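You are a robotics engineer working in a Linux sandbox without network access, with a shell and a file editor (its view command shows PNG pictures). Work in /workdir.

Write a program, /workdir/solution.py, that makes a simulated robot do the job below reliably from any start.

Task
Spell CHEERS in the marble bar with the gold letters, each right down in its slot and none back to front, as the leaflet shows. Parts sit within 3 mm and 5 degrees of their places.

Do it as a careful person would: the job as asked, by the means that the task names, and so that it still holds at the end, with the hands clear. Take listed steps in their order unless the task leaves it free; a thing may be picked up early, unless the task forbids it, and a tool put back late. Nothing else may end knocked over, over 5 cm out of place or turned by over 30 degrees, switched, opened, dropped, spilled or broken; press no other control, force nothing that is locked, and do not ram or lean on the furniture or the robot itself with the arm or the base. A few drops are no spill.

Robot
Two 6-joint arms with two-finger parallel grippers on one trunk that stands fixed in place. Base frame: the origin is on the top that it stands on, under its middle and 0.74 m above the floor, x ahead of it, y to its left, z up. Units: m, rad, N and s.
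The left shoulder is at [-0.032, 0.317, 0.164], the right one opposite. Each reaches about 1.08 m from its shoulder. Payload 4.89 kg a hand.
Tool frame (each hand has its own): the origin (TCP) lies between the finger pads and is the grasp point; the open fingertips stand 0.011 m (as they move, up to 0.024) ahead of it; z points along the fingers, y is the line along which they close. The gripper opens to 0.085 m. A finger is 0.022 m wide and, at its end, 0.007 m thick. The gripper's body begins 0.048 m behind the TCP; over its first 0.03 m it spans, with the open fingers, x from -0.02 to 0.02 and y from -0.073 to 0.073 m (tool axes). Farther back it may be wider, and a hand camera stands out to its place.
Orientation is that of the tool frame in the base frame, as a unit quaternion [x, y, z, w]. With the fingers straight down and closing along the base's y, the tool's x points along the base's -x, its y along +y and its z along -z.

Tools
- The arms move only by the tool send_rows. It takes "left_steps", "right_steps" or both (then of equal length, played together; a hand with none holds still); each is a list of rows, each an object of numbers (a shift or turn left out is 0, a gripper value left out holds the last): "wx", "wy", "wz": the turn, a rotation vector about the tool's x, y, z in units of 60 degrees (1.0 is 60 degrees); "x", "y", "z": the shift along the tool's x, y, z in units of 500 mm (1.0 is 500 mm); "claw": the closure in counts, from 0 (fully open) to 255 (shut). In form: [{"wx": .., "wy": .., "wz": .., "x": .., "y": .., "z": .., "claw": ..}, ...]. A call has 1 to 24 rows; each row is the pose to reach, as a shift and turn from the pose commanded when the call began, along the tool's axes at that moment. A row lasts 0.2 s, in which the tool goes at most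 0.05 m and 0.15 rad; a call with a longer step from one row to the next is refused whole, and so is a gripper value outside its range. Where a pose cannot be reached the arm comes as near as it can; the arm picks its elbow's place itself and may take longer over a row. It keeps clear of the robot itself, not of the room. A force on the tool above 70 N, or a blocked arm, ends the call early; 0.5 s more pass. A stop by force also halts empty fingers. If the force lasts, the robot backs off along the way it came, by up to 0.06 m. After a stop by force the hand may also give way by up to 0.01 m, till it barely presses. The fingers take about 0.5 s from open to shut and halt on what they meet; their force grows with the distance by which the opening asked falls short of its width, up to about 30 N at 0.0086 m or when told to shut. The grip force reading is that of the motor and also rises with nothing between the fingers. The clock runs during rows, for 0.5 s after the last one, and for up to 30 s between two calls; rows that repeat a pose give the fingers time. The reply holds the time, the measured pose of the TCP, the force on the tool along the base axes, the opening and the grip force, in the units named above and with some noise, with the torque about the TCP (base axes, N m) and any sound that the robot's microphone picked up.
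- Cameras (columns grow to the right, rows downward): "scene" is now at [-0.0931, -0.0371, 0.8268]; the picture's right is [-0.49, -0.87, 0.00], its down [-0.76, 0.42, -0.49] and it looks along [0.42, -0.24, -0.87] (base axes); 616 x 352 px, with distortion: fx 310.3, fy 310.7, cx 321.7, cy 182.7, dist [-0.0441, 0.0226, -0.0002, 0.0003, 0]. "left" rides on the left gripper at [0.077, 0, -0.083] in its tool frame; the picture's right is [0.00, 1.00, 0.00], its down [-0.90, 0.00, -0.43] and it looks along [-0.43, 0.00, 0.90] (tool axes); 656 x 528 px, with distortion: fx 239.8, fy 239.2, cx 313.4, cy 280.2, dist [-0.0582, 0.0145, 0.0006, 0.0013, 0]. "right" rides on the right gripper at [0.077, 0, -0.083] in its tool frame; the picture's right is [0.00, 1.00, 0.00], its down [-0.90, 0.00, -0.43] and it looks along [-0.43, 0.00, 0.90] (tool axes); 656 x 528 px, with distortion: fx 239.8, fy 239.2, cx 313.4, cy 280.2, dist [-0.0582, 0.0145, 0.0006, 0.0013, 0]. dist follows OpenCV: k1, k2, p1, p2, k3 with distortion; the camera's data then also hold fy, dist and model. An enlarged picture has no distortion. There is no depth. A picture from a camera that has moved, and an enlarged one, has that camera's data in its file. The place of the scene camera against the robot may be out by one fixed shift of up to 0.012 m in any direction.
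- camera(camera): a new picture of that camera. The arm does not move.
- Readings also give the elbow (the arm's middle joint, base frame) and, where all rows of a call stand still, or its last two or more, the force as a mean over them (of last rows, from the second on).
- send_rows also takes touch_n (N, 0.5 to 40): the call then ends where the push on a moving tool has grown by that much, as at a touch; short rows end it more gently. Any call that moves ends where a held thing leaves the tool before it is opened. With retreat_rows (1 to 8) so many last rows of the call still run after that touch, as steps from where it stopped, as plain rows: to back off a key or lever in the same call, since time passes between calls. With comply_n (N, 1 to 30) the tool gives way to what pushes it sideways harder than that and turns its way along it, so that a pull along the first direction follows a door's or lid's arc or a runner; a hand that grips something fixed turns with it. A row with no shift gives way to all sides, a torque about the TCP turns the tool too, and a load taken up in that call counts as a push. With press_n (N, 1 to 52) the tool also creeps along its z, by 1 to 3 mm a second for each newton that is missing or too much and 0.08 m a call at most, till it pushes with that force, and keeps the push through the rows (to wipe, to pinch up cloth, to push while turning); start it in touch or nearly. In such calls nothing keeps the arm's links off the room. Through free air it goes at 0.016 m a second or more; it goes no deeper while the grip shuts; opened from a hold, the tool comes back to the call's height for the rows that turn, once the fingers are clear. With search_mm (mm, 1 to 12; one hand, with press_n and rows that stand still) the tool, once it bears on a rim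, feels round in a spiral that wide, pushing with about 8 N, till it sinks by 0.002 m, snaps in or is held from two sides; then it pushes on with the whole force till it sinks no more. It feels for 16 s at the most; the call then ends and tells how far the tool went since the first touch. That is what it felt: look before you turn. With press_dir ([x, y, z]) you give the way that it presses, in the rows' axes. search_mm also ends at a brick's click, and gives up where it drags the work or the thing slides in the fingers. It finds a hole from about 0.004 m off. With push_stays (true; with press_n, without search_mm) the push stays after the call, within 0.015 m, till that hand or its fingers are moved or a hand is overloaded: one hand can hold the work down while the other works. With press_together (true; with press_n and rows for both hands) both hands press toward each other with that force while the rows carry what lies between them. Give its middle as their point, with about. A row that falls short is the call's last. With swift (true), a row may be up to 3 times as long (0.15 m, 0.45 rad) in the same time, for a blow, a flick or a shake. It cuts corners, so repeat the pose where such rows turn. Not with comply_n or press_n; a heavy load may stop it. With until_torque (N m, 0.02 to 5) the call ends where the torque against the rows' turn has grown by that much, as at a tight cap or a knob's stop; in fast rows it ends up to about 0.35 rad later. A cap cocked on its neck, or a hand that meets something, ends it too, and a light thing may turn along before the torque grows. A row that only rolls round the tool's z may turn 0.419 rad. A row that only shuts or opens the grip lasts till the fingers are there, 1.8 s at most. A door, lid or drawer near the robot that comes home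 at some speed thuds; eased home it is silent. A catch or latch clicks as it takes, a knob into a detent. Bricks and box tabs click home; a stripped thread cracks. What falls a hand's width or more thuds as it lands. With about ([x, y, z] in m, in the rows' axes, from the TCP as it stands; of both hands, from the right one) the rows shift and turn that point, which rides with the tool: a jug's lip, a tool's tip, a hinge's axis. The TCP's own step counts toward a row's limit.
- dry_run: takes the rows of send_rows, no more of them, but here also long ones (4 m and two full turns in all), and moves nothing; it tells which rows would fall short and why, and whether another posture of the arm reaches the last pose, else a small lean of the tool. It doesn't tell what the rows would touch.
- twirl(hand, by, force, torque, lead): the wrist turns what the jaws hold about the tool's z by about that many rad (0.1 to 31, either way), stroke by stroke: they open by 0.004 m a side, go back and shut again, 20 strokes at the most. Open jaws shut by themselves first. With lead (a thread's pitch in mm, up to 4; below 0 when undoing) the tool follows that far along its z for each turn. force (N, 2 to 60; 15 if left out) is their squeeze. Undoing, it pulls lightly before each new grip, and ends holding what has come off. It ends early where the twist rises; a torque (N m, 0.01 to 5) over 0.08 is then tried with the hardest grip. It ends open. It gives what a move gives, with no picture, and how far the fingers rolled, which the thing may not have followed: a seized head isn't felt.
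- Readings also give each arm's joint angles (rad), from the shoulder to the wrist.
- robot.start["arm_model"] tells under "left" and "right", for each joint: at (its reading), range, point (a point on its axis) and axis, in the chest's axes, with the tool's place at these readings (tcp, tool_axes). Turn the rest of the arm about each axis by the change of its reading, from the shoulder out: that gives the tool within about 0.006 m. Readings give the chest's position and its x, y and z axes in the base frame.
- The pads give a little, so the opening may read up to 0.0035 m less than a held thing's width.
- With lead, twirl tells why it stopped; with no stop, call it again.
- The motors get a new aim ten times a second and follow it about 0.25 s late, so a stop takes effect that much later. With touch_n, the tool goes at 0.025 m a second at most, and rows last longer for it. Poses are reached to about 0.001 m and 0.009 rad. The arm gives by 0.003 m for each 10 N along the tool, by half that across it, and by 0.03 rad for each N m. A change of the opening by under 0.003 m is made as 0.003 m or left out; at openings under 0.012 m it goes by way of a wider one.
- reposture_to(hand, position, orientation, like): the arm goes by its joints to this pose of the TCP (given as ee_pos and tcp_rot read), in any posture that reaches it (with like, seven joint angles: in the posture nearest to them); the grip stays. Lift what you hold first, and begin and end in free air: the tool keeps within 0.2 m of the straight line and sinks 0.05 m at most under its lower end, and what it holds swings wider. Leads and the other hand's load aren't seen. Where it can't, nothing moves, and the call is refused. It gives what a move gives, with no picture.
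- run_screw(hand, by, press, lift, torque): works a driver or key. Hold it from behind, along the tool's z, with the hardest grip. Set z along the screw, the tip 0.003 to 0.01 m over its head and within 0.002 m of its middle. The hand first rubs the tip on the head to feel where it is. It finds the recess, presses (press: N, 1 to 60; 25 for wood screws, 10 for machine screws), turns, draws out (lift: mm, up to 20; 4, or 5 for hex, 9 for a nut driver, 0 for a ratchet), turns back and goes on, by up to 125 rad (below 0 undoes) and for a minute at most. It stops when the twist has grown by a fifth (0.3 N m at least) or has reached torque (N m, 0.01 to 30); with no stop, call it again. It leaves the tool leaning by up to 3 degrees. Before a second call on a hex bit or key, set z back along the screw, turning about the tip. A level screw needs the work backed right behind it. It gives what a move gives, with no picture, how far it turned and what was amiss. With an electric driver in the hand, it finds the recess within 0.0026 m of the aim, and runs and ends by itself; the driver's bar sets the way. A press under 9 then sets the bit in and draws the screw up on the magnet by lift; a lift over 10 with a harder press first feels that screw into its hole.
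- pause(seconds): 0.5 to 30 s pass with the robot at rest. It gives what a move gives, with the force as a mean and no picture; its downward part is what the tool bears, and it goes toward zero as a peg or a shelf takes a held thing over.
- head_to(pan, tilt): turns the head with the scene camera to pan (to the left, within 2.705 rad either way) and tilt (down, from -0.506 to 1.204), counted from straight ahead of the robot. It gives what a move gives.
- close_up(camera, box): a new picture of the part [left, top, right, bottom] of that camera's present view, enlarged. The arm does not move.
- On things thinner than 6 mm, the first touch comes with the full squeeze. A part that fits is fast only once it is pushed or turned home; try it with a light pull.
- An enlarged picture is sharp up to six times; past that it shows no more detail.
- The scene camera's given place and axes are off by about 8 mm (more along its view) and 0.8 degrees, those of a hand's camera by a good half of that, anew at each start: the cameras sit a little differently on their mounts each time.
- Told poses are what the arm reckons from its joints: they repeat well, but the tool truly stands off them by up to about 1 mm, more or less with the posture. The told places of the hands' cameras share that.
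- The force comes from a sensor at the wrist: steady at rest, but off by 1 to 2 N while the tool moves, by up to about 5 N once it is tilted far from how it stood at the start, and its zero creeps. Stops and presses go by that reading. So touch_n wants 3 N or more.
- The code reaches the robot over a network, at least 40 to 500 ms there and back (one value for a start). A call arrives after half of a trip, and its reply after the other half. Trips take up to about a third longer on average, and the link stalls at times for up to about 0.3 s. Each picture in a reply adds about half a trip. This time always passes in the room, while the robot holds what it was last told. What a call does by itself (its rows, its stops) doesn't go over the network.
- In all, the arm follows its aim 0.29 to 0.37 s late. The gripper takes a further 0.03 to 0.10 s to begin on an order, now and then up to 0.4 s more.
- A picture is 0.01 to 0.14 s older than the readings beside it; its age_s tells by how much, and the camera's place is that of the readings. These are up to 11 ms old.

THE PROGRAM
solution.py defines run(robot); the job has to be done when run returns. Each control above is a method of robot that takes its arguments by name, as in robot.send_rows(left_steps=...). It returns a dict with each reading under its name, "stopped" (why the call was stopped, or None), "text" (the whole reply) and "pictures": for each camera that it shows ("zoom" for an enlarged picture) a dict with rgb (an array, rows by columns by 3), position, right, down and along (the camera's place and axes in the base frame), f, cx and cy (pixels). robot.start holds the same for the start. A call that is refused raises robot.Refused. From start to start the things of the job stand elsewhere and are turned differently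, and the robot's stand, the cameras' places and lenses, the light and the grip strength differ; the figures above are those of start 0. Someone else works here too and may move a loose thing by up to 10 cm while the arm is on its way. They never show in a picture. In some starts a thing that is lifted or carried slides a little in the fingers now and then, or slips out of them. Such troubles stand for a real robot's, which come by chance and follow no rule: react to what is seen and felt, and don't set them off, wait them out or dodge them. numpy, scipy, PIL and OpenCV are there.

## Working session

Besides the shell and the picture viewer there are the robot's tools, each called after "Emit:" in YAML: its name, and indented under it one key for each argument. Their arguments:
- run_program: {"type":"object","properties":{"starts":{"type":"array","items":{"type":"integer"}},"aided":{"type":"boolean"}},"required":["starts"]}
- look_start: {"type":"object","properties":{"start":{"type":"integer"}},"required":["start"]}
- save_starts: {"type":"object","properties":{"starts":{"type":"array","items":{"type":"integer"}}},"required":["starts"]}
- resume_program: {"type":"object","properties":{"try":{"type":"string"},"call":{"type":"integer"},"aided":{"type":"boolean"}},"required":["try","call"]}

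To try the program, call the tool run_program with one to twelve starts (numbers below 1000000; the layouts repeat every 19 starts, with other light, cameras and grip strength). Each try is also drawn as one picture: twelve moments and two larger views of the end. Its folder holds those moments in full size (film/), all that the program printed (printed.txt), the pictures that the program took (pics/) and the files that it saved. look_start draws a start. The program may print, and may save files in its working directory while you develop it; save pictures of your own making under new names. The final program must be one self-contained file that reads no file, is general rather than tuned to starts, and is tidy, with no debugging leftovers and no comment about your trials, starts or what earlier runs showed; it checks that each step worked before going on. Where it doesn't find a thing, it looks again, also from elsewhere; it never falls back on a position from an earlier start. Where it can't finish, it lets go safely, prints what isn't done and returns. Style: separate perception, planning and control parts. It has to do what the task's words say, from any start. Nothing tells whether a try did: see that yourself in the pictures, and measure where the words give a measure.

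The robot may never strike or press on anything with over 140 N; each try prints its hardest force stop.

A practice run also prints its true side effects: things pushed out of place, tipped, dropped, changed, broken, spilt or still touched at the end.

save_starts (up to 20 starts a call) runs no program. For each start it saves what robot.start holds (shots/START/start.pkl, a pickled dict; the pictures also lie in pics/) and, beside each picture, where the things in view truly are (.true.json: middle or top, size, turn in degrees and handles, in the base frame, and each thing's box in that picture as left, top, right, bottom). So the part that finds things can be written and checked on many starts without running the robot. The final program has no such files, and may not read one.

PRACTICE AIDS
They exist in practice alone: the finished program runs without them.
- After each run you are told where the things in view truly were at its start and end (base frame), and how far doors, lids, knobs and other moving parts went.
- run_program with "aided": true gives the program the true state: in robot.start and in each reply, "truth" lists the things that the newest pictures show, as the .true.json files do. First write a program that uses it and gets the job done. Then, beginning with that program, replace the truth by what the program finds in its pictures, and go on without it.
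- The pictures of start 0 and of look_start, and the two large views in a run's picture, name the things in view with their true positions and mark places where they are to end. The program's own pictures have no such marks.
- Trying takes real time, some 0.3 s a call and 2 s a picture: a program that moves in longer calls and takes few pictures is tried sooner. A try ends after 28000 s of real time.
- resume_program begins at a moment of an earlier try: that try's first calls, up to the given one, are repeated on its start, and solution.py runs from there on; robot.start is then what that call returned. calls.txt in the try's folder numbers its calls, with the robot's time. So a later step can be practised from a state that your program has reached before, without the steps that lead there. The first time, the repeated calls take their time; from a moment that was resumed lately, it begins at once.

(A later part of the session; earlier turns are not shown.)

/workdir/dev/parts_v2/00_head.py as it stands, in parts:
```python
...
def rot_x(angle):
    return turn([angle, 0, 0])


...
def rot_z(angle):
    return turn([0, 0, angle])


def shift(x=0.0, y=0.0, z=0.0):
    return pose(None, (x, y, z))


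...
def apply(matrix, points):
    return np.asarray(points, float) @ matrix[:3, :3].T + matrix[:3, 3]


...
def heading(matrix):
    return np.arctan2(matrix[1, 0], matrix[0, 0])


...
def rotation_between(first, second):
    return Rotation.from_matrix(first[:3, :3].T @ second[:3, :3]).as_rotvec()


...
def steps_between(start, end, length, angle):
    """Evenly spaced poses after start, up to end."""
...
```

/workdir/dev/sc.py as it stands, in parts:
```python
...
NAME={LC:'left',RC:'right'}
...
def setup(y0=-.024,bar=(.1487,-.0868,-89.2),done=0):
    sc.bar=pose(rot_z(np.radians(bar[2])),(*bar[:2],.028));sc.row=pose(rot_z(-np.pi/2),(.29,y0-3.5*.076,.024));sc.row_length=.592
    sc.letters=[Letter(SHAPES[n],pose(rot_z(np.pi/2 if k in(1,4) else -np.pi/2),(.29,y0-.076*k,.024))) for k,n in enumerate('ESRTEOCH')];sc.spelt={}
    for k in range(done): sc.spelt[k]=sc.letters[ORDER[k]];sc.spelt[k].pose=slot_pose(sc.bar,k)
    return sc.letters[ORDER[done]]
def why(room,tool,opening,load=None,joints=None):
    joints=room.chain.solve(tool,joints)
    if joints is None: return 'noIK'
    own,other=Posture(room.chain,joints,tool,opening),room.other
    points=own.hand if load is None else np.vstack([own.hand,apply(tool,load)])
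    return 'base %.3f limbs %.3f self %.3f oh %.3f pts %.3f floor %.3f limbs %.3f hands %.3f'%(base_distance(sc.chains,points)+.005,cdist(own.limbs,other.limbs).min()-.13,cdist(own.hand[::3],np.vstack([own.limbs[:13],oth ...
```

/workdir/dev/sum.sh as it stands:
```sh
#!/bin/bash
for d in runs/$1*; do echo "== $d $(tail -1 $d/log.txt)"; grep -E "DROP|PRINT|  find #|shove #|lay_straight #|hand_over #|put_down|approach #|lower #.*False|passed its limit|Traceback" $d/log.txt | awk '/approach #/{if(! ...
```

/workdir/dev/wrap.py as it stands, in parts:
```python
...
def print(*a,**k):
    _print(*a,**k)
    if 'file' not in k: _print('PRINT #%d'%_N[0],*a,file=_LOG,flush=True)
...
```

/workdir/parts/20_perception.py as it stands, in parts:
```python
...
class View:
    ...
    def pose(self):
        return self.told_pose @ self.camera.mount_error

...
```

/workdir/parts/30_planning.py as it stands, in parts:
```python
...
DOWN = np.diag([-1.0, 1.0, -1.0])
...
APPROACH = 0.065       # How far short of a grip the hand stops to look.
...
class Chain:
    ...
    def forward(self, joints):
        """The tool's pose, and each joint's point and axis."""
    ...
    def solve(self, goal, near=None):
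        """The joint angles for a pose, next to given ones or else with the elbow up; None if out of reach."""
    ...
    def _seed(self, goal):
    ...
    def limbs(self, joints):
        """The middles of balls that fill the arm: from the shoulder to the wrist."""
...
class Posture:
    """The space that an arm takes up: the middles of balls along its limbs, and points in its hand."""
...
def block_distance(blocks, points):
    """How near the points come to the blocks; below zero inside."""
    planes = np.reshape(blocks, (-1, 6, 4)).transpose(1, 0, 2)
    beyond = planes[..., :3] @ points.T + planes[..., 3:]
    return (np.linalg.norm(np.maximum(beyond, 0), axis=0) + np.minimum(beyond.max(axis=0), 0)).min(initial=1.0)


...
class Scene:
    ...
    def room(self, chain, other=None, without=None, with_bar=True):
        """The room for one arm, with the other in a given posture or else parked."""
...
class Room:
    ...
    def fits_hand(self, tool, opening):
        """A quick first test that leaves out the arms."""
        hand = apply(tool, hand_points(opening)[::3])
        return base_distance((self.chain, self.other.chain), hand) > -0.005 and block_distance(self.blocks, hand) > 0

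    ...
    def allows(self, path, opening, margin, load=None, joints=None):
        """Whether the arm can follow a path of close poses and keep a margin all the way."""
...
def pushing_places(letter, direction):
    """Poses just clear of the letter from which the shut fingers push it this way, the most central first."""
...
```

Emit:
run_program:
  starts: [213,301,302,303,304,305,306,307,308,309,310,311]
  aided: false

```text
start 213: the program ran to its end; ended at 571 s after 314 calls; force stops 0; side effects: none; picture: runs/027_start213/film.png
truly, at the start (base frame, m): marble bar middle [0.2, -0.347, 0.014], turned -92.0 degrees; c-shaped letter middle [0.29, -0.53, 0.054], turned -90.0 degrees; h-shaped letter middle [0.29, -0.606, 0.055], turned -90.0 degrees; e-shaped letter middle [0.29, -0.074, 0.055], turned -90.0 degrees; e-shaped letter middle [0.29, -0.378, 0.055], turned 90.0 degrees; r-shaped letter middle [0.29, -0.226, 0.055], turned -90.0 degrees; s-shaped letter middle [0.29, -0.15, 0.054], turned 90.0 degrees; flute bowl middle [0.24, 0.152, 0.076], turned -90.0 degrees; t-shaped letter middle [0.29, -0.302, 0.055], turned -90.0 degrees; flute bowl middle [0.285, 0.224, 0.076], turned -90.0 degrees; flute bowl middle [0.195, 0.226, 0.076], turned -90.0 degrees
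truly, at the end (base frame, m): marble bar middle [0.126, -0.086, 0.014], turned -89.0 degrees; c-shaped letter middle [0.124, 0.079, 0.058], turned -89.0 degrees; h-shaped letter middle [0.125, 0.013, 0.059], turned -89.0 degrees; e-shaped letter middle [0.126, -0.053, 0.059], turned -89.0 degrees; e-shaped letter middle [0.127, -0.119, 0.059], turned -89.0 degrees; r-shaped letter middle [0.127, -0.186, 0.059], turned -89.0 degrees; s-shaped letter middle [0.128, -0.252, 0.058], turned -88.0 degrees; flute leaflet middle [0.539, 0.42, 0.133], turned -90.0 degrees; t-shaped letter middle [0.29, -0.302, 0.055], turned -90.0 degrees; flute bowl middle [0.285, 0.224, 0.076], turned -90.0 degrees; sign leaflet middle [0.508, -0.461, 0.133], turned -97.0 degrees; flute bowl middle [0.24, 0.152, 0.076], turned -90.0 degrees; flute bowl middle [0.195, 0.226, 0.076], turned -90.0 degrees; o-shaped letter middle [0.29, -0.454, 0.054], turned -90.0 degrees

start 301: the program ran to its end; ended at 490 s after 311 calls; force stops 0; side effects: none; picture: runs/027_start301/film.png
truly, at the start (base frame, m): marble bar middle [0.185, -0.313, 0.014], turned -89.0 degrees; c-shaped letter middle [0.29, -0.48, 0.054], turned -90.0 degrees; h-shaped letter middle [0.29, -0.556, 0.055], turned -90.0 degrees; e-shaped letter middle [0.29, -0.024, 0.055], turned -90.0 degrees; e-shaped letter middle [0.29, -0.328, 0.055], turned 90.0 degrees; r-shaped letter middle [0.29, -0.176, 0.055], turned -90.0 degrees; s-shaped letter middle [0.29, -0.1, 0.054], turned 90.0 degrees; t-shaped letter middle [0.29, -0.252, 0.055], turned -90.0 degrees; flute bowl middle [0.24, 0.202, 0.076], turned -90.0 degrees; flute bowl middle [0.285, 0.274, 0.076], turned -90.0 degrees
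truly, at the end (base frame, m): marble bar middle [0.125, -0.087, 0.014], turned -89.0 degrees; c-shaped letter middle [0.122, 0.079, 0.058], turned -89.0 degrees; h-shaped letter middle [0.123, 0.013, 0.059], turned -89.0 degrees; e-shaped letter middle [0.124, -0.054, 0.059], turned -89.0 degrees; e-shaped letter middle [0.126, -0.12, 0.059], turned -89.0 degrees; r-shaped letter middle [0.127, -0.185, 0.059], turned -89.0 degrees; s-shaped letter middle [0.128, -0.251, 0.058], turned -89.0 degrees; flute leaflet middle [0.539, 0.47, 0.133], turned -90.0 degrees; t-shaped letter middle [0.29, -0.252, 0.055], turned -90.0 degrees; sign leaflet middle [0.584, -0.396, 0.133], turned -96.0 degrees; flute bowl middle [0.285, 0.274, 0.076], turned -90.0 degrees; o-shaped letter middle [0.29, -0.404, 0.054], turned -90.0 degrees; flute bowl middle [0.24, 0.202, 0.076], turned -90.0 degrees; flute bowl middle [0.195, 0.276, 0.076], turned -90.0 degrees

start 302: the program ran to its end; ended at 764 s after 357 calls; force stops 0; side effects: none; picture: runs/027_start302/film.png
truly, at the start (base frame, m): marble bar middle [0.217, -0.308, 0.014], turned -89.0 degrees; c-shaped letter middle [0.29, -0.48, 0.054], turned -90.0 degrees; h-shaped letter middle [0.29, -0.556, 0.055], turned -90.0 degrees; e-shaped letter middle [0.29, -0.024, 0.055], turned -90.0 degrees; e-shaped letter middle [0.29, -0.328, 0.055], turned 90.0 degrees; r-shaped letter middle [0.29, -0.176, 0.055], turned -90.0 degrees; s-shaped letter middle [0.29, -0.1, 0.054], turned 90.0 degrees; sign leaflet middle [0.548, -0.197, 0.133], turned -106.0 degrees; t-shaped letter middle [0.29, -0.252, 0.055], turned -90.0 degrees; flute bowl middle [0.24, 0.202, 0.076], turned -90.0 degrees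; flute bowl middle [0.285, 0.274, 0.076], turned -90.0 degrees
truly, at the end (base frame, m): marble bar middle [0.124, -0.087, 0.014], turned -89.0 degrees; c-shaped letter middle [0.239, -0.49, 0.007], turned 6.0 degrees; h-shaped letter middle [0.122, 0.012, 0.059], turned -88.0 degrees; e-shaped letter middle [0.124, -0.053, 0.059], turned -88.0 degrees; e-shaped letter middle [0.125, -0.119, 0.059], turned -89.0 degrees; r-shaped letter middle [0.126, -0.186, 0.059], turned -88.0 degrees; s-shaped letter middle [0.128, -0.252, 0.058], turned -88.0 degrees; sign leaflet middle [0.548, -0.197, 0.133], turned -106.0 degrees; flute leaflet middle [0.539, 0.47, 0.133], turned -90.0 degrees; t-shaped letter middle [0.29, -0.252, 0.055], turned -90.0 degrees; flute bowl middle [0.285, 0.274, 0.076], turned -90.0 degrees; o-shaped letter middle [0.29, -0.404, 0.054], turned -90.0 degrees; flute bowl middle [0.24, 0.202, 0.076], turned -90.0 degrees; flute bowl middle [0.195, 0.276, 0.076], turned -90.0 degrees
Trouble: the letter C slipped out of the fingers.
Trouble: the letter C could not be got into its slot.
Not done: the letter C is not in slot 1.

start 303: the program ran to its end; ended at 1341 s after 634 calls; force stops 0; side effects: none; picture: runs/027_start303/film.png
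truly, at the start (base frame, m): marble bar middle [0.204, -0.272, 0.014], turned -88.0 degrees; c-shaped letter middle [0.29, -0.48, 0.054], turned -90.0 degrees; h-shaped letter middle [0.29, -0.556, 0.055], turned -90.0 degrees; e-shaped letter middle [0.29, -0.024, 0.055], turned -90.0 degrees; e-shaped letter middle [0.29, -0.328, 0.055], turned 90.0 degrees; r-shaped letter middle [0.29, -0.176, 0.055], turned -90.0 degrees; s-shaped letter middle [0.29, -0.1, 0.054], turned 90.0 degrees; sign leaflet middle [0.58, -0.193, 0.133], turned -98.0 degrees; t-shaped letter middle [0.29, -0.252, 0.055], turned -90.0 degrees; flute bowl middle [0.24, 0.202, 0.076], turned -90.0 degrees; flute bowl middle [0.285, 0.274, 0.076], turned -90.0 degrees; o-shaped letter middle [0.29, -0.404, 0.054], turned -90.0 degrees
truly, at the end (base frame, m): marble bar middle [0.122, -0.085, 0.014], turned -89.0 degrees; c-shaped letter middle [0.119, 0.08, 0.058], turned -89.0 degrees; h-shaped letter middle [0.12, 0.014, 0.059], turned -89.0 degrees; e-shaped letter middle [0.122, -0.052, 0.059], turned -89.0 degrees; e-shaped letter middle [0.123, -0.117, 0.059], turned -89.0 degrees; r-shaped letter middle [0.124, -0.184, 0.059], turned -89.0 degrees; s-shaped letter middle [0.125, -0.25, 0.058], turned -88.0 degrees; sign leaflet middle [0.58, -0.193, 0.133], turned -98.0 degrees; t-shaped letter middle [0.29, -0.252, 0.055], turned -90.0 degrees; flute leaflet middle [0.539, 0.47, 0.133], turned -90.0 degrees; flute bowl middle [0.285, 0.274, 0.076], turned -90.0 degrees; o-shaped letter middle [0.29, -0.404, 0.054], turned -90.0 degrees; flute bowl middle [0.24, 0.202, 0.076], turned -90.0 degrees; flute bowl middle [0.195, 0.276, 0.076], turned -90.0 degrees
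Trouble: there is no room to put the letter H in as it is held.
Trouble: the letter H slipped out of the fingers.
Trouble: the letter H slipped out of the fingers.
Trouble: the fingers shut to 0.046 m instead of 0.056 m.

start 304: the program ran to its end; ended at 585 s after 305 calls; force stops 0; side effects: none; picture: runs/027_start304/film.png
truly, at the start (base frame, m): marble bar middle [0.196, -0.313, 0.014], turned -91.0 degrees; c-shaped letter middle [0.29, -0.48, 0.054], turned -90.0 degrees; h-shaped letter middle [0.29, -0.556, 0.055], turned -90.0 degrees; e-shaped letter middle [0.29, -0.024, 0.055], turned -90.0 degrees; e-shaped letter middle [0.29, -0.328, 0.055], turned 90.0 degrees; r-shaped letter middle [0.29, -0.176, 0.055], turned -90.0 degrees; s-shaped letter middle [0.29, -0.1, 0.054], turned 90.0 degrees; t-shaped letter middle [0.29, -0.252, 0.055], turned -90.0 degrees; flute bowl middle [0.24, 0.202, 0.076], turned -90.0 degrees; flute bowl middle [0.285, 0.274, 0.076], turned -90.0 degrees; sign leaflet middle [0.457, -0.411, 0.133], turned -93.0 degrees
truly, at the end (base frame, m): marble bar middle [0.125, -0.086, 0.014], turned -89.0 degrees; c-shaped letter middle [0.122, 0.079, 0.058], turned -89.0 degrees; h-shaped letter middle [0.123, 0.012, 0.059], turned -89.0 degrees; e-shaped letter middle [0.124, -0.053, 0.059], turned -89.0 degrees; e-shaped letter middle [0.125, -0.119, 0.059], turned -89.0 degrees; r-shaped letter middle [0.127, -0.185, 0.059], turned -89.0 degrees; s-shaped letter middle [0.128, -0.251, 0.058], turned -89.0 degrees; sign leaflet middle [0.457, -0.411, 0.133], turned -93.0 degrees; t-shaped letter middle [0.29, -0.252, 0.055], turned -90.0 degrees; flute leaflet middle [0.539, 0.47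, 0.133], turned -90.0 degrees; flute bowl middle [0.285, 0.274, 0.076], turned -90.0 degrees; o-shaped letter middle [0.29, -0.404, 0.054], turned -90.0 degrees; flute bowl middle [0.24, 0.202, 0.076], turned -90.0 degrees; flute bowl middle [0.195, 0.276, 0.076], turned -90.0 degrees

start 305: the program ran to its end; ended at 593 s after 310 calls; force stops 0; side effects: none; picture: runs/027_start305/film.png
truly, at the start (base frame, m): marble bar middle [0.201, -0.301, 0.014], turned -82.0 degrees; c-shaped letter middle [0.29, -0.48, 0.054], turned -90.0 degrees; h-shaped letter middle [0.29, -0.556, 0.055], turned -90.0 degrees; e-shaped letter middle [0.29, -0.024, 0.055], turned -90.0 degrees; e-shaped letter middle [0.29, -0.328, 0.055], turned 90.0 degrees; r-shaped letter middle [0.29, -0.176, 0.055], turned -90.0 degrees; s-shaped letter middle [0.29, -0.1, 0.054], turned 90.0 degrees; t-shaped letter middle [0.29, -0.252, 0.055], turned -90.0 degrees; flute bowl middle [0.24, 0.202, 0.076], turned -90.0 degrees; sign leaflet middle [0.451, -0.419, 0.133], turned -101.0 degrees; flute bowl middle [0.285, 0.274, 0.076], turned -90.0 degrees
truly, at the end (base frame, m): marble bar middle [0.123, -0.085, 0.014], turned -88.0 degrees; c-shaped letter middle [0.119, 0.08, 0.058], turned -88.0 degrees; h-shaped letter middle [0.12, 0.014, 0.059], turned -89.0 degrees; e-shaped letter middle [0.122, -0.053, 0.059], turned -89.0 degrees; e-shaped letter middle [0.124, -0.118, 0.059], turned -88.0 degrees; r-shaped letter middle [0.126, -0.185, 0.059], turned -88.0 degrees; s-shaped letter middle [0.128, -0.25, 0.058], turned -89.0 degrees; sign leaflet middle [0.451, -0.419, 0.133], turned -101.0 degrees; flute leaflet middle [0.539, 0.47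, 0.133], turned -90.0 degrees; t-shaped letter middle [0.29, -0.252, 0.055], turned -90.0 degrees; flute bowl middle [0.285, 0.274, 0.076], turned -90.0 degrees; o-shaped letter middle [0.29, -0.404, 0.054], turned -90.0 degrees; flute bowl middle [0.24, 0.202, 0.076], turned -90.0 degrees; flute bowl middle [0.195, 0.276, 0.076], turned -90.0 degrees

start 306: the program ran to its end; ended at 531 s after 304 calls; force stops 0; side effects: none; picture: runs/027_start306/film.png
truly, at the start (base frame, m): marble bar middle [0.179, -0.249, 0.014], turned -92.0 degrees; c-shaped letter middle [0.29, -0.48, 0.054], turned -90.0 degrees; h-shaped letter middle [0.29, -0.556, 0.055], turned -90.0 degrees; e-shaped letter middle [0.29, -0.024, 0.055], turned -90.0 degrees; e-shaped letter middle [0.29, -0.328, 0.055], turned 90.0 degrees; r-shaped letter middle [0.29, -0.176, 0.055], turned -90.0 degrees; s-shaped letter middle [0.29, -0.1, 0.054], turned 90.0 degrees; sign leaflet middle [0.443, -0.288, 0.133], turned -98.0 degrees; t-shaped letter middle [0.29, -0.252, 0.055], turned -90.0 degrees; flute bowl middle [0.24, 0.202, 0.076], turned -90.0 degrees; flute bowl middle [0.285, 0.274, 0.076], turned -90.0 degrees; o-shaped letter middle [0.29, -0.404, 0.054], turned -90.0 degrees
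truly, at the end (base frame, m): marble bar middle [0.124, -0.085, 0.014], turned -89.0 degrees; c-shaped letter middle [0.121, 0.08, 0.058], turned -89.0 degrees; h-shaped letter middle [0.123, 0.014, 0.059], turned -89.0 degrees; e-shaped letter middle [0.124, -0.052, 0.059], turned -89.0 degrees; e-shaped letter middle [0.125, -0.119, 0.059], turned -89.0 degrees; r-shaped letter middle [0.126, -0.185, 0.059], turned -89.0 degrees; s-shaped letter middle [0.128, -0.25, 0.058], turned -89.0 degrees; sign leaflet middle [0.443, -0.288, 0.133], turned -98.0 degrees; flute leaflet middle [0.539, 0.47, 0.133], turned -90.0 degrees; t-shaped letter middle [0.29, -0.252, 0.055], turned -90.0 degrees; flute bowl middle [0.285, 0.274, 0.076], turned -90.0 degrees; o-shaped letter middle [0.29, -0.404, 0.054], turned -90.0 degrees; flute bowl middle [0.24, 0.202, 0.076], turned -90.0 degrees; flute bowl middle [0.195, 0.276, 0.076], turned -90.0 degrees

start 307: the program ran to its end; ended at 554 s after 308 calls; force stops 0; side effects: none; picture: runs/027_start307/film.png
truly, at the start (base frame, m): marble bar middle [0.193, -0.301, 0.014], turned -85.0 degrees; c-shaped letter middle [0.29, -0.48, 0.054], turned -90.0 degrees; h-shaped letter middle [0.29, -0.556, 0.055], turned -90.0 degrees; e-shaped letter middle [0.29, -0.024, 0.055], turned -90.0 degrees; e-shaped letter middle [0.29, -0.328, 0.055], turned 90.0 degrees; r-shaped letter middle [0.29, -0.176, 0.055], turned -90.0 degrees; s-shaped letter middle [0.29, -0.1, 0.054], turned 90.0 degrees; sign leaflet middle [0.484, -0.246, 0.133], turned -77.0 degrees; t-shaped letter middle [0.29, -0.252, 0.055], turned -90.0 degrees
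truly, at the end (base frame, m): marble bar middle [0.124, -0.086, 0.014], turned -88.0 degrees; c-shaped letter middle [0.12, 0.079, 0.058], turned -89.0 degrees; h-shaped letter middle [0.122, 0.013, 0.059], turned -88.0 degrees; e-shaped letter middle [0.123, -0.053, 0.059], turned -88.0 degrees; e-shaped letter middle [0.125, -0.119, 0.059], turned -89.0 degrees; r-shaped letter middle [0.127, -0.185, 0.059], turned -89.0 degrees; s-shaped letter middle [0.129, -0.251, 0.058], turned -88.0 degrees; sign leaflet middle [0.484, -0.246, 0.133], turned -77.0 degrees; t-shaped letter middle [0.29, -0.252, 0.055], turned -90.0 degrees; flute leaflet middle [0.539, 0.47, 0.133], turned -90.0 degrees; flute bowl middle [0.285, 0.274, 0.076], turned -90.0 degrees; o-shaped letter middle [0.29, -0.404, 0.054], turned -90.0 degrees; flute bowl middle [0.24, 0.202, 0.076], turned -90.0 degrees; flute bowl middle [0.195, 0.276, 0.076], turned -90.0 degrees

start 308: the program ran to its end; ended at 562 s after 313 calls; force stops 0; side effects: none; picture: runs/027_start308/film.png
truly, at the start (base frame, m): marble bar middle [0.2, -0.347, 0.014], turned -92.0 degrees; c-shaped letter middle [0.29, -0.53, 0.054], turned -90.0 degrees; h-shaped letter middle [0.29, -0.606, 0.055], turned -90.0 degrees; e-shaped letter middle [0.29, -0.074, 0.055], turned -90.0 degrees; e-shaped letter middle [0.29, -0.378, 0.055], turned 90.0 degrees; r-shaped letter middle [0.29, -0.226, 0.055], turned -90.0 degrees; s-shaped letter middle [0.29, -0.15, 0.054], turned 90.0 degrees; flute bowl middle [0.24, 0.152, 0.076], turned -90.0 degrees; t-shaped letter middle [0.29, -0.302, 0.055], turned -90.0 degrees; flute bowl middle [0.285, 0.224, 0.076], turned -90.0 degrees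; flute bowl middle [0.195, 0.226, 0.076], turned -90.0 degrees
truly, at the end (base frame, m): marble bar middle [0.125, -0.086, 0.014], turned -90.0 degrees; c-shaped letter middle [0.124, 0.079, 0.058], turned -90.0 degrees; h-shaped letter middle [0.124, 0.013, 0.059], turned -90.0 degrees; e-shaped letter middle [0.125, -0.053, 0.059], turned -90.0 degrees; e-shaped letter middle [0.126, -0.119, 0.059], turned -90.0 degrees; r-shaped letter middle [0.126, -0.185, 0.059], turned -90.0 degrees; s-shaped letter middle [0.127, -0.251, 0.058], turned -90.0 degrees; flute leaflet middle [0.539, 0.42, 0.133], turned -90.0 degrees; t-shaped letter middle [0.29, -0.302, 0.055], turned -90.0 degrees; flute bowl middle [0.285, 0.224, 0.076], turned -90.0 degrees; sign leaflet middle [0.508, -0.461, 0.133], turned -97.0 degrees; flute bowl middle [0.24, 0.152, 0.076], turned -90.0 degrees; o-shaped letter middle [0.29, -0.454, 0.054], turned -90.0 degrees; flute bowl middle [0.195, 0.226, 0.076], turned -90.0 degrees

start 309: the program ran to its end; ended at 553 s after 311 calls; force stops 0; side effects: none; picture: runs/027_start309/film.png
truly, at the start (base frame, m): marble bar middle [0.203, -0.253, 0.014], turned -87.0 degrees; c-shaped letter middle [0.29, -0.48, 0.054], turned -90.0 degrees; h-shaped letter middle [0.29, -0.556, 0.055], turned -90.0 degrees; e-shaped letter middle [0.29, -0.024, 0.055], turned -90.0 degrees; e-shaped letter middle [0.29, -0.328, 0.055], turned 90.0 degrees; r-shaped letter middle [0.29, -0.176, 0.055], turned -90.0 degrees; s-shaped letter middle [0.29, -0.1, 0.054], turned 90.0 degrees; sign leaflet middle [0.446, -0.382, 0.133], turned -93.0 degrees; t-shaped letter middle [0.29, -0.252, 0.055], turned -90.0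 degrees
truly, at the end (base frame, m): marble bar middle [0.124, -0.087, 0.014], turned -89.0 degrees; c-shaped letter middle [0.12, 0.079, 0.058], turned -89.0 degrees; h-shaped letter middle [0.122, 0.012, 0.059], turned -89.0 degrees; e-shaped letter middle [0.123, -0.054, 0.059], turned -89.0 degrees; e-shaped letter middle [0.125, -0.12, 0.059], turned -89.0 degrees; r-shaped letter middle [0.126, -0.186, 0.059], turned -89.0 degrees; s-shaped letter middle [0.127, -0.252, 0.058], turned -89.0 degrees; sign leaflet middle [0.446, -0.382, 0.133], turned -93.0 degrees; flute leaflet middle [0.539, 0.47, 0.133], turned -90.0 degrees; t-shaped letter middle [0.29, -0.252, 0.055], turned -90.0 degrees; flute bowl middle [0.285, 0.274, 0.076], turned -90.0 degrees; o-shaped letter middle [0.29, -0.404, 0.054], turned -90.0 degrees; flute bowl middle [0.24, 0.202, 0.076], turned -90.0 degrees; flute bowl middle [0.195, 0.276, 0.076], turned -90.0 degrees

start 310: the program ran to its end; ended at 541 s after 308 calls; force stops 0; side effects: none; picture: runs/027_start310/film.png
truly, at the start (base frame, m): marble bar middle [0.177, -0.266, 0.014], turned -92.0 degrees; c-shaped letter middle [0.29, -0.48, 0.054], turned -90.0 degrees; h-shaped letter middle [0.29, -0.556, 0.055], turned -90.0 degrees; e-shaped letter middle [0.29, -0.024, 0.055], turned -90.0 degrees; e-shaped letter middle [0.29, -0.328, 0.055], turned 90.0 degrees; r-shaped letter middle [0.29, -0.176, 0.055], turned -90.0 degrees; s-shaped letter middle [0.29, -0.1, 0.054], turned 90.0 degrees; sign leaflet middle [0.526, -0.33, 0.133], turned -106.0 degrees; t-shaped letter middle [0.29, -0.252, 0.055], turned -90.0 degrees
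truly, at the end (base frame, m): marble bar middle [0.126, -0.086, 0.014], turned -89.0 degrees; c-shaped letter middle [0.123, 0.079, 0.058], turned -89.0 degrees; h-shaped letter middle [0.124, 0.013, 0.059], turned -90.0 degrees; e-shaped letter middle [0.125, -0.054, 0.059], turned -89.0 degrees; e-shaped letter middle [0.126, -0.119, 0.059], turned -89.0 degrees; r-shaped letter middle [0.127, -0.186, 0.059], turned -89.0 degrees; s-shaped letter middle [0.128, -0.252, 0.058], turned -89.0 degrees; sign leaflet middle [0.526, -0.33, 0.133], turned -106.0 degrees; t-shaped letter middle [0.29, -0.252, 0.055], turned -90.0 degrees; flute leaflet middle [0.539, 0.47, 0.133], turned -90.0 degrees; flute bowl middle [0.285, 0.274, 0.076], turned -90.0 degrees; o-shaped letter middle [0.29, -0.404, 0.054], turned -90.0 degrees; flute bowl middle [0.24, 0.202, 0.076], turned -90.0 degrees; flute bowl middle [0.195, 0.276, 0.076], turned -90.0 degrees

start 311: the program ran to its end; ended at 566 s after 311 calls; force stops 0; side effects: none; picture: runs/027_start311/film.png
truly, at the start (base frame, m): marble bar middle [0.185, -0.338, 0.014], turned -84.0 degrees; c-shaped letter middle [0.29, -0.48, 0.054], turned -90.0 degrees; h-shaped letter middle [0.29, -0.556, 0.055], turned -90.0 degrees; e-shaped letter middle [0.29, -0.024, 0.055], turned -90.0 degrees; e-shaped letter middle [0.29, -0.328, 0.055], turned 90.0 degrees; r-shaped letter middle [0.29, -0.176, 0.055], turned -90.0 degrees; s-shaped letter middle [0.29, -0.1, 0.054], turned 90.0 degrees; t-shaped letter middle [0.29, -0.252, 0.055], turned -90.0 degrees; flute bowl middle [0.24, 0.202, 0.076], turned -90.0 degrees; flute bowl middle [0.285, 0.274, 0.076], turned -90.0 degrees
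truly, at the end (base frame, m): marble bar middle [0.125, -0.087, 0.014], turned -89.0 degrees; c-shaped letter middle [0.122, 0.078, 0.058], turned -89.0 degrees; h-shaped letter middle [0.123, 0.012, 0.059], turned -89.0 degrees; e-shaped letter middle [0.124, -0.054, 0.059], turned -89.0 degrees; e-shaped letter middle [0.125, -0.12, 0.059], turned -89.0 degrees; r-shaped letter middle [0.127, -0.186, 0.059], turned -89.0 degrees; s-shaped letter middle [0.128, -0.252, 0.058], turned -89.0 degrees; sign leaflet middle [0.556, -0.361, 0.133], turned -85.0 degrees; flute leaflet middle [0.539, 0.47, 0.133], turned -90.0 degrees; t-shaped letter middle [0.29, -0.252, 0.055], turned -90.0 degrees; flute bowl middle [0.285, 0.274, 0.076], turned -90.0 degrees; o-shaped letter middle [0.29, -0.404, 0.054], turned -90.0 degrees; flute bowl middle [0.24, 0.202, 0.076], turned -90.0 degrees; flute bowl middle [0.195, 0.276, 0.076], turned -90.0 degrees
```

```bash
cd /workdir; dev/sum.sh 027_start30[23] 170; grep -n "set_letter" runs/027_start302/log.txt | head -2; awk '/read_rack #/{p=1} p{print} /set_letter #/{exit}' runs/027_start302/log.txt | cut -c1-230 | head -60
```

```text
== runs/027_start302 real 852 cpu 74 clock 764.3
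PRINT #90 the letter C slipped out of the fingers.
find #94-108  C(244 -463 20 | 91 -31 -3) 
lay_straight #108-108 C(244 -463 20 | 91 -31 -3)] -> False 
shove #108-115 C(207 -375 21 | 91 -31 -3)] -> True 
find #118-134  C(244 -463 20 | 92 -31 -3) 
lay_straight #134-134 C(244 -463 20 | 92 -31 -3)] -> False 
shove #134-144 C(220 -439 20 | 92 -31 -3)] -> True 
find #147-161  C(235 -459 7 | 90 0 6) 
lay_straight #161-161 C(235 -459 7 | 90 0 6)] -> False 
shove #161-161 C(235 -459 7 | 90 0 6)] -> False 
PRINT #161 the letter C could not be got into its slot.
approach #163-167 right H(290 -556 24 | -0 -0 -90) G14(-12 0 56 | 180 0 -0)] -> True 
PRINT #357 Not done: the letter C is not in slot 1.
== runs/027_start303 real 1282 cpu 94 clock 1340.9
PRINT #143 there is no room to put the letter H in as it is held.
put_down #146-151 right] 
find #155-174  H(221 -32 28 | 179 88 91) 
approach #178-181 left H(221 -32 28 | 179 88 91) G14(-34 0 1 | -0 -88 -180)] -> True 
approach #206-209 right H(229 -99 169 | 2 45 -87) G14(-12 0 56 | 180 0 -0)] -> True 
hand_over #192-222 left (120 14 28 | 0 0 -88)] -> right 
PRINT #224 the letter H slipped out of the fingers.
find #228-246  H(153 -349 28 | 172 88 -117) 
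lay_straight #246-246 H(153 -349 28 | 172 88 -117)] -> False 
shove #246-262 H(221 -282 28 | 172 88 -117)] -> True 
find #264-281  H(180 -360 7 | 90 0 160) 
approach #284-287 left H(180 -360 7 | 90 0 160) G52(0 14 42 | 90 -90 0)] -> True 
!! lay_straight #297 Trouble('the letter H slipped out of the fingers')
PRINT #297 the letter H slipped out of the fingers.
find #300-317  H(181 -359 7 | -90 0 -17) 
approach #320-323 left H(181 -359 7 | -90 0 -17) G52(0 -14 25 | -90 -90 0)] -> True 
lay_straight #317-340 H(209 -196 7 | -89 0 0)] -> True 
find #343-358  H(208 -195 7 | 90 0 -179) 
approach #358-361 left H(208 -195 7 | 90 0 -179) G56(0 14 3 | 90 90 0)] -> True 
PRINT #365 the fingers shut to 0.046 m instead of 0.056 m.
find #369-384  H(225 -150 7 | 90 0 -177) 
lay_straight #384-384 H(225 -150 7 | 90 0 -177)] -> False 
shove #384-394 H(199 -126 6 | 90 0 -177)] -> True 
find #398-413  H(205 -125 7 | -90 -0 -15) 
approach #413-416 left H(205 -125 7 | -90 -0 -15) G56(0 -14 3 | -90 -90 0)] -> True 
approach #442-445 right H(228 -100 170 | -48 -0 180) G14(-12 0 56 | 180 0 -0)] -> True 
hand_over #427-458 left (120 13 28 | 0 0 -88)] -> right 
75:  !! set_letter #161 Trouble('the letter C could not be got into its slot')
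95:set_letter #163-199 [J 1] -> None 
read_rack #49-61 [J] -> None 
    find_bar #67-67  -> (131.5 -84.8 28.0 | 0.0 0.0 -88.8) 
  locate_bar #63-67 [J right] -> V67 (131.5 -84.8 28.0 | 0.0 0.0 -88.8)
calibrate #63-76  -> [V67 V70 V73 V76] (-0.8 -7.2 2.2 | 0.2 -0.0 -0.2)(123.3 -85.5 28.0 | 0.0 0.0 -88.6)
    approach #76-80 [J right C(290.1 -480.8 24.0 | 0.0 -0.3 -90.0) G14(-12.0 0.0 56.0 | 180.0 0.0 -0.0)] -> True 
      feel #84-85 [right (289.2 -466.3 79.9 | -179.8 -0.3 -90.0) 6] -> False (289.1 -466.1 80.1 | -179.9 -0.4 -89.8) F [-0.1  0.3 -0.1]
    close_on #80-86  -> None C(289.5 -478.6 24.0 | 0.2 -0.3 -90.0) mid [ 0.2893 -0.4784  0.0545] 
  pick_up #76-88 [J C(289.4 -479.0 76.2 | 0.2 -0.3 -90.0) g] -> [right True] 
         carry #89 289,-466,132 250,-466,137 250,-373,137 250,-280,137 250,-187,137 175,93,129
         @90 send_rows {} ['stopped in row 5 (right hand): the held thing left the tool; the commanded pose is now the measured one', 'F [1.0, -0.5, -1.2] T [0.08, 0.19, -0.01] w 0.0 at [0.25, -0.4426, 0.1369]']
      !! bring #90 Trouble('the letter C slipped out of the fingers')
    !! put_in #90 Trouble('the letter C slipped out of the fingers')
PRINT #90 Trouble: the letter C slipped out of the fingers.
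  back_off #90-94 [J] -> None 
    find_bar #108-108  -> None 
    gold_lumps #108-108  -> [[ 0.2416 -0.4877  0.0227]] 
    find_loose #108-108  -> [(244.6 -463.4 20.4 | 91.8 -31.9 -3.3) 0.7815] 
  find #94-108  -> None C(244.6 -463.4 20.4 | 91.8 -31.9 -3.3) mid [ 0.2434 -0.4938  0.0196] 
  pick_up #108-108 [J C(244.6 -463.4 20.4 | 91.8 -31.9 -3.3) g] -> [None None] 
    pick_up #108-108 [J C(244.6 -463.4 20.4 | 91.8 -31.9 -3.3) g] -> [None None] 
  lay_straight #108-108 [J C(244.6 -463.4 20.4 | 91.8 -31.9 -3.3)] -> False 
         @113 send_rows {'touch_n': 4} ["stopped in row 14 (right hand): the force on the tool changed by as much as was asked; the commanded pose now lies on the row's line, as far along as ", 'F [0.6, -1.1, -0.8] T [0.17, 0.15, 
    feel #112-113 [right (260.8 -496.0 58.6 | -180.0 -20.1 -157.5) 4] -> True (261.8 -494.9 65.5 | -179.8 -20.0 -157.4) F [ 0.6 -1.1 -0.8]
    feel #113-114 [right (224.1 -407.3 65.5 | -180.0 -20.1 -157.5) 8] -> False (225.0 -407.3 66.3 | -179.9 -20.0 -157.5) F [ 0.8 -1.1 -1.2]
  shove #108-115 [J C(207.8 -375.8 21.2 | 91.8 -31.9 -3.3)] -> True 
  back_off #115-118 [J] -> None 
    find_bar #134-134  -> None 
    gold_lumps #134-134  -> [[ 0.2416 -0.4878  0.0221]] 
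    find_loose #134-134  -> [(244.6 -463.3 20.3 | 92.4 -31.0 -3.6) 0.7258] 
  find #118-134  -> None C(244.6 -463.3 20.3 | 92.4 -31.0 -3.6) mid [ 0.2434 -0.4937  0.0192] 
  pick_up #134-134 [J C(244.6 -463.3 20.3 | 92.4 -31.0 -3.6) g] -> [None None] 
    pick_up #134-134 [J C(244.6 -463.3 20.3 | 92.4 -31.0 -3.6) g] -> [None None] 
  lay_straight #134-134 [J C(244.6 -463.3 20.3 | 92.4 -31.0 -3.6)] -> False 
    feel #141-142 [left (277.1 -469.2 58.6 | 159.9 0.0 45.0) 4] -> False (276.8 -468.4 58.9 | 160.1 0.1 44.9) F [-0.6  0.4  0.4]
    feel #142-143 [left (251.6 -443.7 58.9 | 159.9 0.0 45.0) 8] -> False (252.5 -444.2 59.2 | 159.7 -0.3 44.9) F [0.1 0.3 0.4]
  shove #134-144 [J C(220.3 -439.1 20.6 | 92.4 -31.0 -3.6)] -> True 
  back_off #144-147 [J] -> None 
    find_bar #161-161  -> None 
    gold_lumps #161-161  -> [[ 0.2343 -0.4841  0.0173]] 
    find_loose #161-161  -> [(235.2 -459.0 7.0 | 90.0 0.0 6.4) 0.9243] 
  find #147-161  -> None C(235.2 -459.0 7.0 | 90.0 0.0 6.4) mid [ 0.2386 -0.4893  0.007 ] 
  pick_up #161-161 [J C(235.2 -459.0 7.0 | 90.0 0.0 6.4) g] -> [None None] 
    pick_up #161-161 [J C(235.2 -459.0 7.0 | 90.0 0.0 6.4) g] -> [None None] 
  lay_straight #161-161 [J C(235.2 -459.0 7.0 | 90.0 0.0 6.4)] -> False 
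  shove #161-161 [J C(235.2 -459.0 7.0 | 90.0 0.0 6.4)] -> False 
  !! set_letter #161 Trouble('the letter C could not be got into its slot')
```

View /workdir/runs/027_start302/film.png

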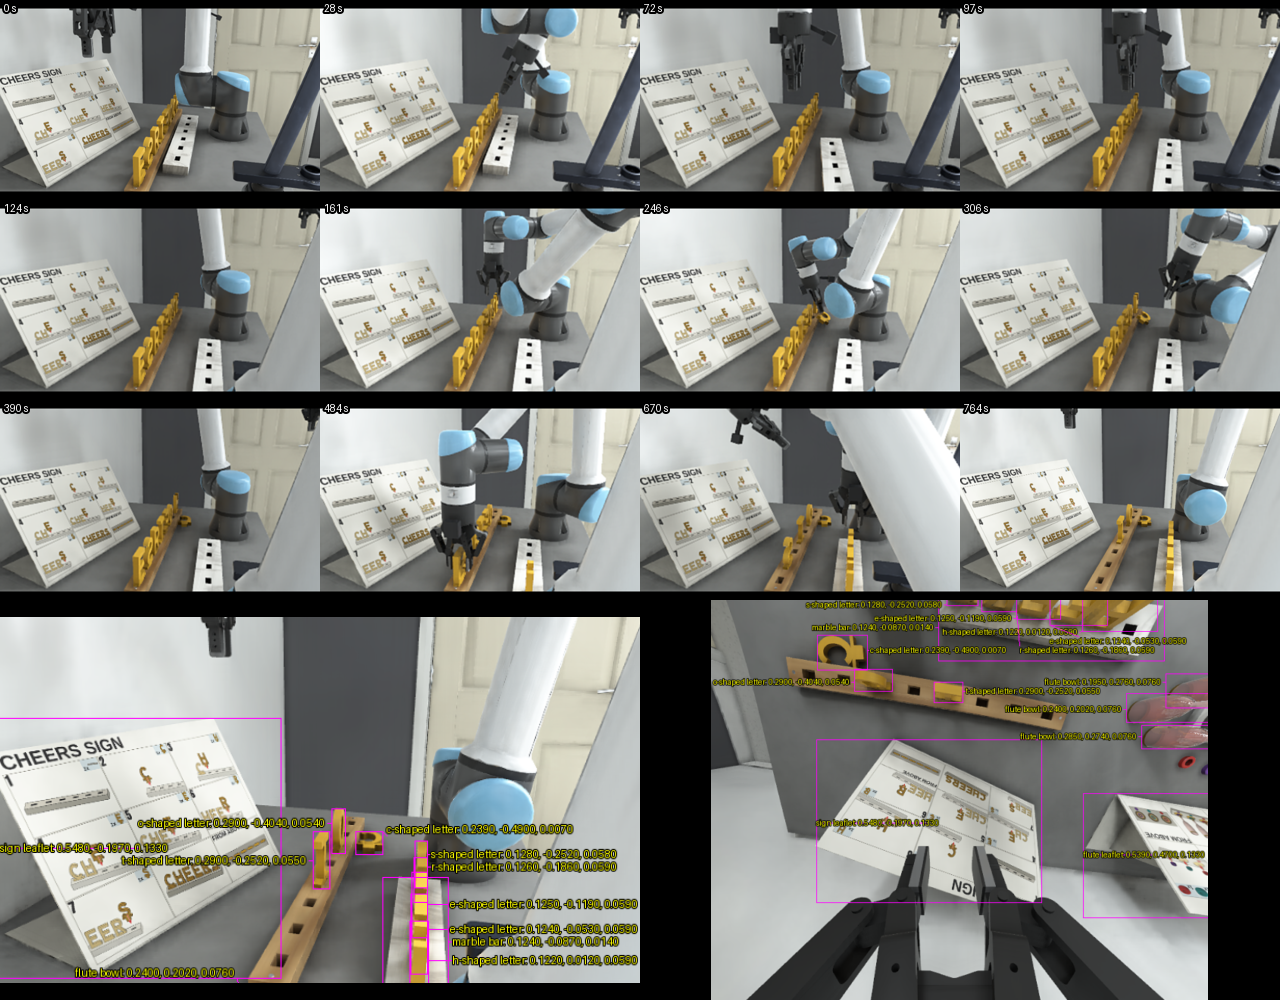

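```bash
cd /workdir && cat > dev/t21.py <<'E'
exec(open('/workdir/dev/sc.py').read())
L=setup(-.024,(.124,-.086,-89),0)
L.pose=pose(rot_z(np.radians(6.4))@rot_x(np.pi/2),(.2352,-.459,.007))
rooms=[sc.room(c,without=L) for c in sc.chains]
import collections
print('space',block_distance(rooms[0].blocks,apply(L.pose,L.shape.skin)))
for k in range(16):
    a=heading(sc.row)+k*np.pi/8;d=rot_z(a)[:,0]
    P_=list(pushing_places(L,d));c=collections.Counter();far={}
    for s in P_:
        for r in rooms:
            if not r.fits_hand(s,0): c['hand']+=1;continue
            if r.chain.solve(s) is None: c['ik'+NAME[r.chain][0]]+=1;continue
            if not r.allows([s,s@shift(z=-APPROACH)],0,.002): c['clr'+NAME[r.chain][0]]+=1;continue
            c['ok'+NAME[r.chain][0]]+=1
            n=0
            for t in steps_between(s,shift(*.17*d)@s,.01,1):
                if not r.allows([t],0,.002): break
                n+=1
            if n>far.get(NAME[r.chain],(-1,))[0]: far[NAME[r.chain]]=(n,why(r,t,0)[:90])
    print(np.round(d[:2],2),len(P_),dict(c),far)
E
python dev/t21.py
```

```text
space 0.004031743704244972
[ 0. -1.] 246 {'hand': 372, 'okl': 4, 'ikr': 53, 'ikl': 52, 'clrl': 4, 'clrr': 7} {'left': (3, 'base 0.041 limbs -0.000 self 0.009 oh 0.417 pts 0.002 floor 0.006 limbs 0.025 hands 0.510')}
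[ 0.38 -0.92] 232 {'ikl': 46, 'ikr': 38, 'hand': 356, 'clrl': 6, 'clrr': 16, 'okl': 2} {'left': (4, 'base 0.049 limbs 0.000 self 0.012 oh 0.418 pts 0.002 floor 0.006 limbs 0.022 hands 0.514')}
[ 0.71 -0.71] 278 {'hand': 436, 'ikl': 37, 'ikr': 48, 'clrl': 22, 'clrr': 12, 'okl': 1} {'left': (4, 'base 0.043 limbs 0.013 self 0.022 oh 0.429 pts -0.003 floor 0.006 limbs 0.016 hands 0.521')}
[ 0.92 -0.38] 262 {'hand': 370, 'ikl': 59, 'clrr': 13, 'clrl': 18, 'ikr': 60, 'okr': 4} {'right': (3, 'base 0.072 limbs 0.541 self 0.053 oh 0.558 pts -0.005 floor 0.003 limbs 0.030 hands 0.816')}
[1. 0.] 250 {'hand': 358, 'clrl': 16, 'ikr': 66, 'ikl': 55, 'clrr': 5} {}
[0.92 0.38] 270 {'ikl': 84, 'ikr': 89, 'hand': 334, 'clrl': 19, 'clrr': 11, 'okr': 3} {'right': (1, 'base 0.050 limbs 0.398 self 0.021 oh 0.449 pts -0.002 floor 0.006 limbs 0.034 hands 0.775')}
[0.71 0.71] 258 {'ikl': 42, 'ikr': 68, 'hand': 364, 'clrl': 34, 'clrr': 7, 'okr': 1} {'right': (0, 'base 0.026 limbs 0.394 self 0.001 oh 0.456 pts -0.001 floor 0.004 limbs 0.032 hands 0.765')}
[0.38 0.92] 286 {'ikl': 44, 'ikr': 86, 'clrl': 43, 'hand': 398, 'clrr': 1} {}
[0. 1.] 278 {'hand': 370, 'ikl': 47, 'ikr': 90, 'clrl': 44, 'okl': 2, 'clrr': 3} {'left': (1, 'base 0.025 limbs 0.045 self 0.013 oh 0.454 pts -0.002 floor 0.004 limbs 0.012 hands 0.510')}
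[-0.38  0.92] 280 {'ikl': 45, 'ikr': 65, 'hand': 422, 'okr': 2, 'clrl': 24, 'clrr': 2} {'right': (0, 'noIK')}
[-0.71  0.71] 292 {'ikl': 24, 'ikr': 33, 'hand': 518, 'clrl': 9} {}
[-0.92  0.38] 242 {'ikl': 11, 'ikr': 16, 'hand': 452, 'clrl': 5} {}
[-1.  0.] 182 {'hand': 312, 'ikl': 17, 'ikr': 23, 'clrl': 7, 'okl': 2, 'clrr': 3} {'left': (1, 'base 0.007 limbs 0.018 self -0.000 oh 0.429 pts 0.013 floor 0.004 limbs 0.027 hands 0.509')}
[-0.92 -0.38] 184 {'hand': 332, 'ikl': 13, 'ikr': 17, 'clrl': 5, 'clrr': 1} {}
[-0.71 -0.71] 236 {'hand': 404, 'ikl': 16, 'ikr': 32, 'clrl': 18, 'clrr': 2} {}
[-0.38 -0.92] 284 {'hand': 488, 'ikl': 29, 'ikr': 35, 'clrl': 10, 'clrr': 5, 'okl': 1} {'left': (1, 'base 0.013 limbs -0.001 self -0.002 oh 0.406 pts 0.014 floor 0.006 limbs 0.046 hands 0.499')}
```

```bash
cd /workdir; cat > dev/t22.py <<'E'
exec(open('/workdir/dev/sc.py').read())
L=setup(-.024,(.124,-.086,-89),0)
print(RC.limits,RC.points.round(3),RC.axes.round(2),RC.rest)
import numpy as np
def raw(ch,goal,j):
    j=j.copy()
    for _ in range(60):
        tool,points,axes=ch.forward(j)
        e=np.r_[goal[:3,3]-tool[:3,3],tool[:3,:3]@rotation_between(tool,goal)]
        if np.abs(e).max()<2e-4: return j
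        J=np.hstack([np.cross(axes,tool[:3,3]-points),axes]);s=np.linalg.solve(J@J.T+1e-5*np.eye(6),J@e);j+=s/max(1,np.abs(s).max()/.3)
room=sc.room(RC,without=L)
for r in (.15,.16,.17,.18,.19,.2,.22,.25):
    g=pose(rot_z(np.pi/2)@DOWN,(.06+r,-.42,.03));j=raw(RC,g,RC._seed(g))
    s=RC._seed(g);s[1]=0;s[2]=2.3;s[3]=np.pi/2+np.pi-2.3+0;s[4]=-np.pi/2;s[5]+=np.pi
    s[3]=(RC._seed(g)[1:4].sum())-s[1]-s[2]+np.pi
    k=raw(RC,g,s)
    def sf(j):
        own=Posture(RC,j,g,0);return '%.3f wrist-upper %.3f'%(cdist(own.hand[::3],own.limbs[:13]).min()-.087,cdist(own.limbs[28:],own.limbs[:13]).min())
    print(r,j.round(2),sf(j),k.round(2),sf(k))
E
python dev/t22.py
```

```text
[[-2.9671  2.9671]
 [-1.6581  1.9548]
 [ 0.0349  2.8623]
 [-1.1519  4.7648]
 [-2.9671  2.9671]
 [-3.0543  3.0543]] [[ 0.06  -0.42   0.164]
 [ 0.198 -0.419  0.164]
 [ 0.067 -0.471  0.586]
 [ 0.071 -0.856  0.514]
 [ 0.198 -0.855  0.514]
 [ 0.199 -0.955  0.414]] [[ 0.    0.    1.  ]
 [ 1.    0.01  0.  ]
 [ 1.    0.01  0.  ]
 [-1.   -0.01  0.  ]
 [-0.01  1.   -0.  ]
 [ 0.   -0.   -1.  ]] [-1.5619  0.1208  1.6352  1.7563  1.5706 -1.5615]
0.15 [-1.1  -1.44  2.88  1.44  1.57 -2.67] -0.071 wrist-upper 0.077 [-1.1  -0.17  2.66  5.63 -1.57  0.47] -0.071 wrist-upper 0.076
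0.16 [-0.99 -1.25  2.89  1.63  1.57 -2.56] -0.052 wrist-upper 0.095 [-0.99 -0.11  2.61  5.64 -1.57  0.58] -0.052 wrist-upper 0.093
0.17 [-0.91 -1.09  2.89  1.8   1.57 -2.48] -0.035 wrist-upper 0.111 [-0.91 -0.06  2.57  5.65 -1.57  0.66] -0.036 wrist-upper 0.108
0.18 [-0.84 -0.95  2.88  1.93  1.57 -2.41] -0.020 wrist-upper 0.121 [-0.84 -0.02  2.54  5.65 -1.57  0.73] -0.020 wrist-upper 0.122
0.19 [-0.78 -0.83  2.88  2.04  1.57 -2.35] -0.006 wrist-upper 0.128 [-0.78  0.01  2.5   5.65 -1.57  0.79] -0.006 wrist-upper 0.135
0.2 [-0.73 -0.73  2.86  2.13  1.57 -2.3 ] 0.008 wrist-upper 0.135 [-0.73  0.04  2.47  5.65 -1.57  0.84] 0.008 wrist-upper 0.145
0.22 [-0.65 -0.56  2.83  2.27  1.57 -2.23] 0.031 wrist-upper 0.149 [-0.65  0.1   2.41  5.65 -1.57  0.92] 0.031 wrist-upper 0.164
0.25 [-0.57 -0.37  2.77  2.39  1.57 -2.14] 0.063 wrist-upper 0.174 [-0.57  0.17  2.32  5.63 -1.57  1.01] 0.063 wrist-upper 0.190
```

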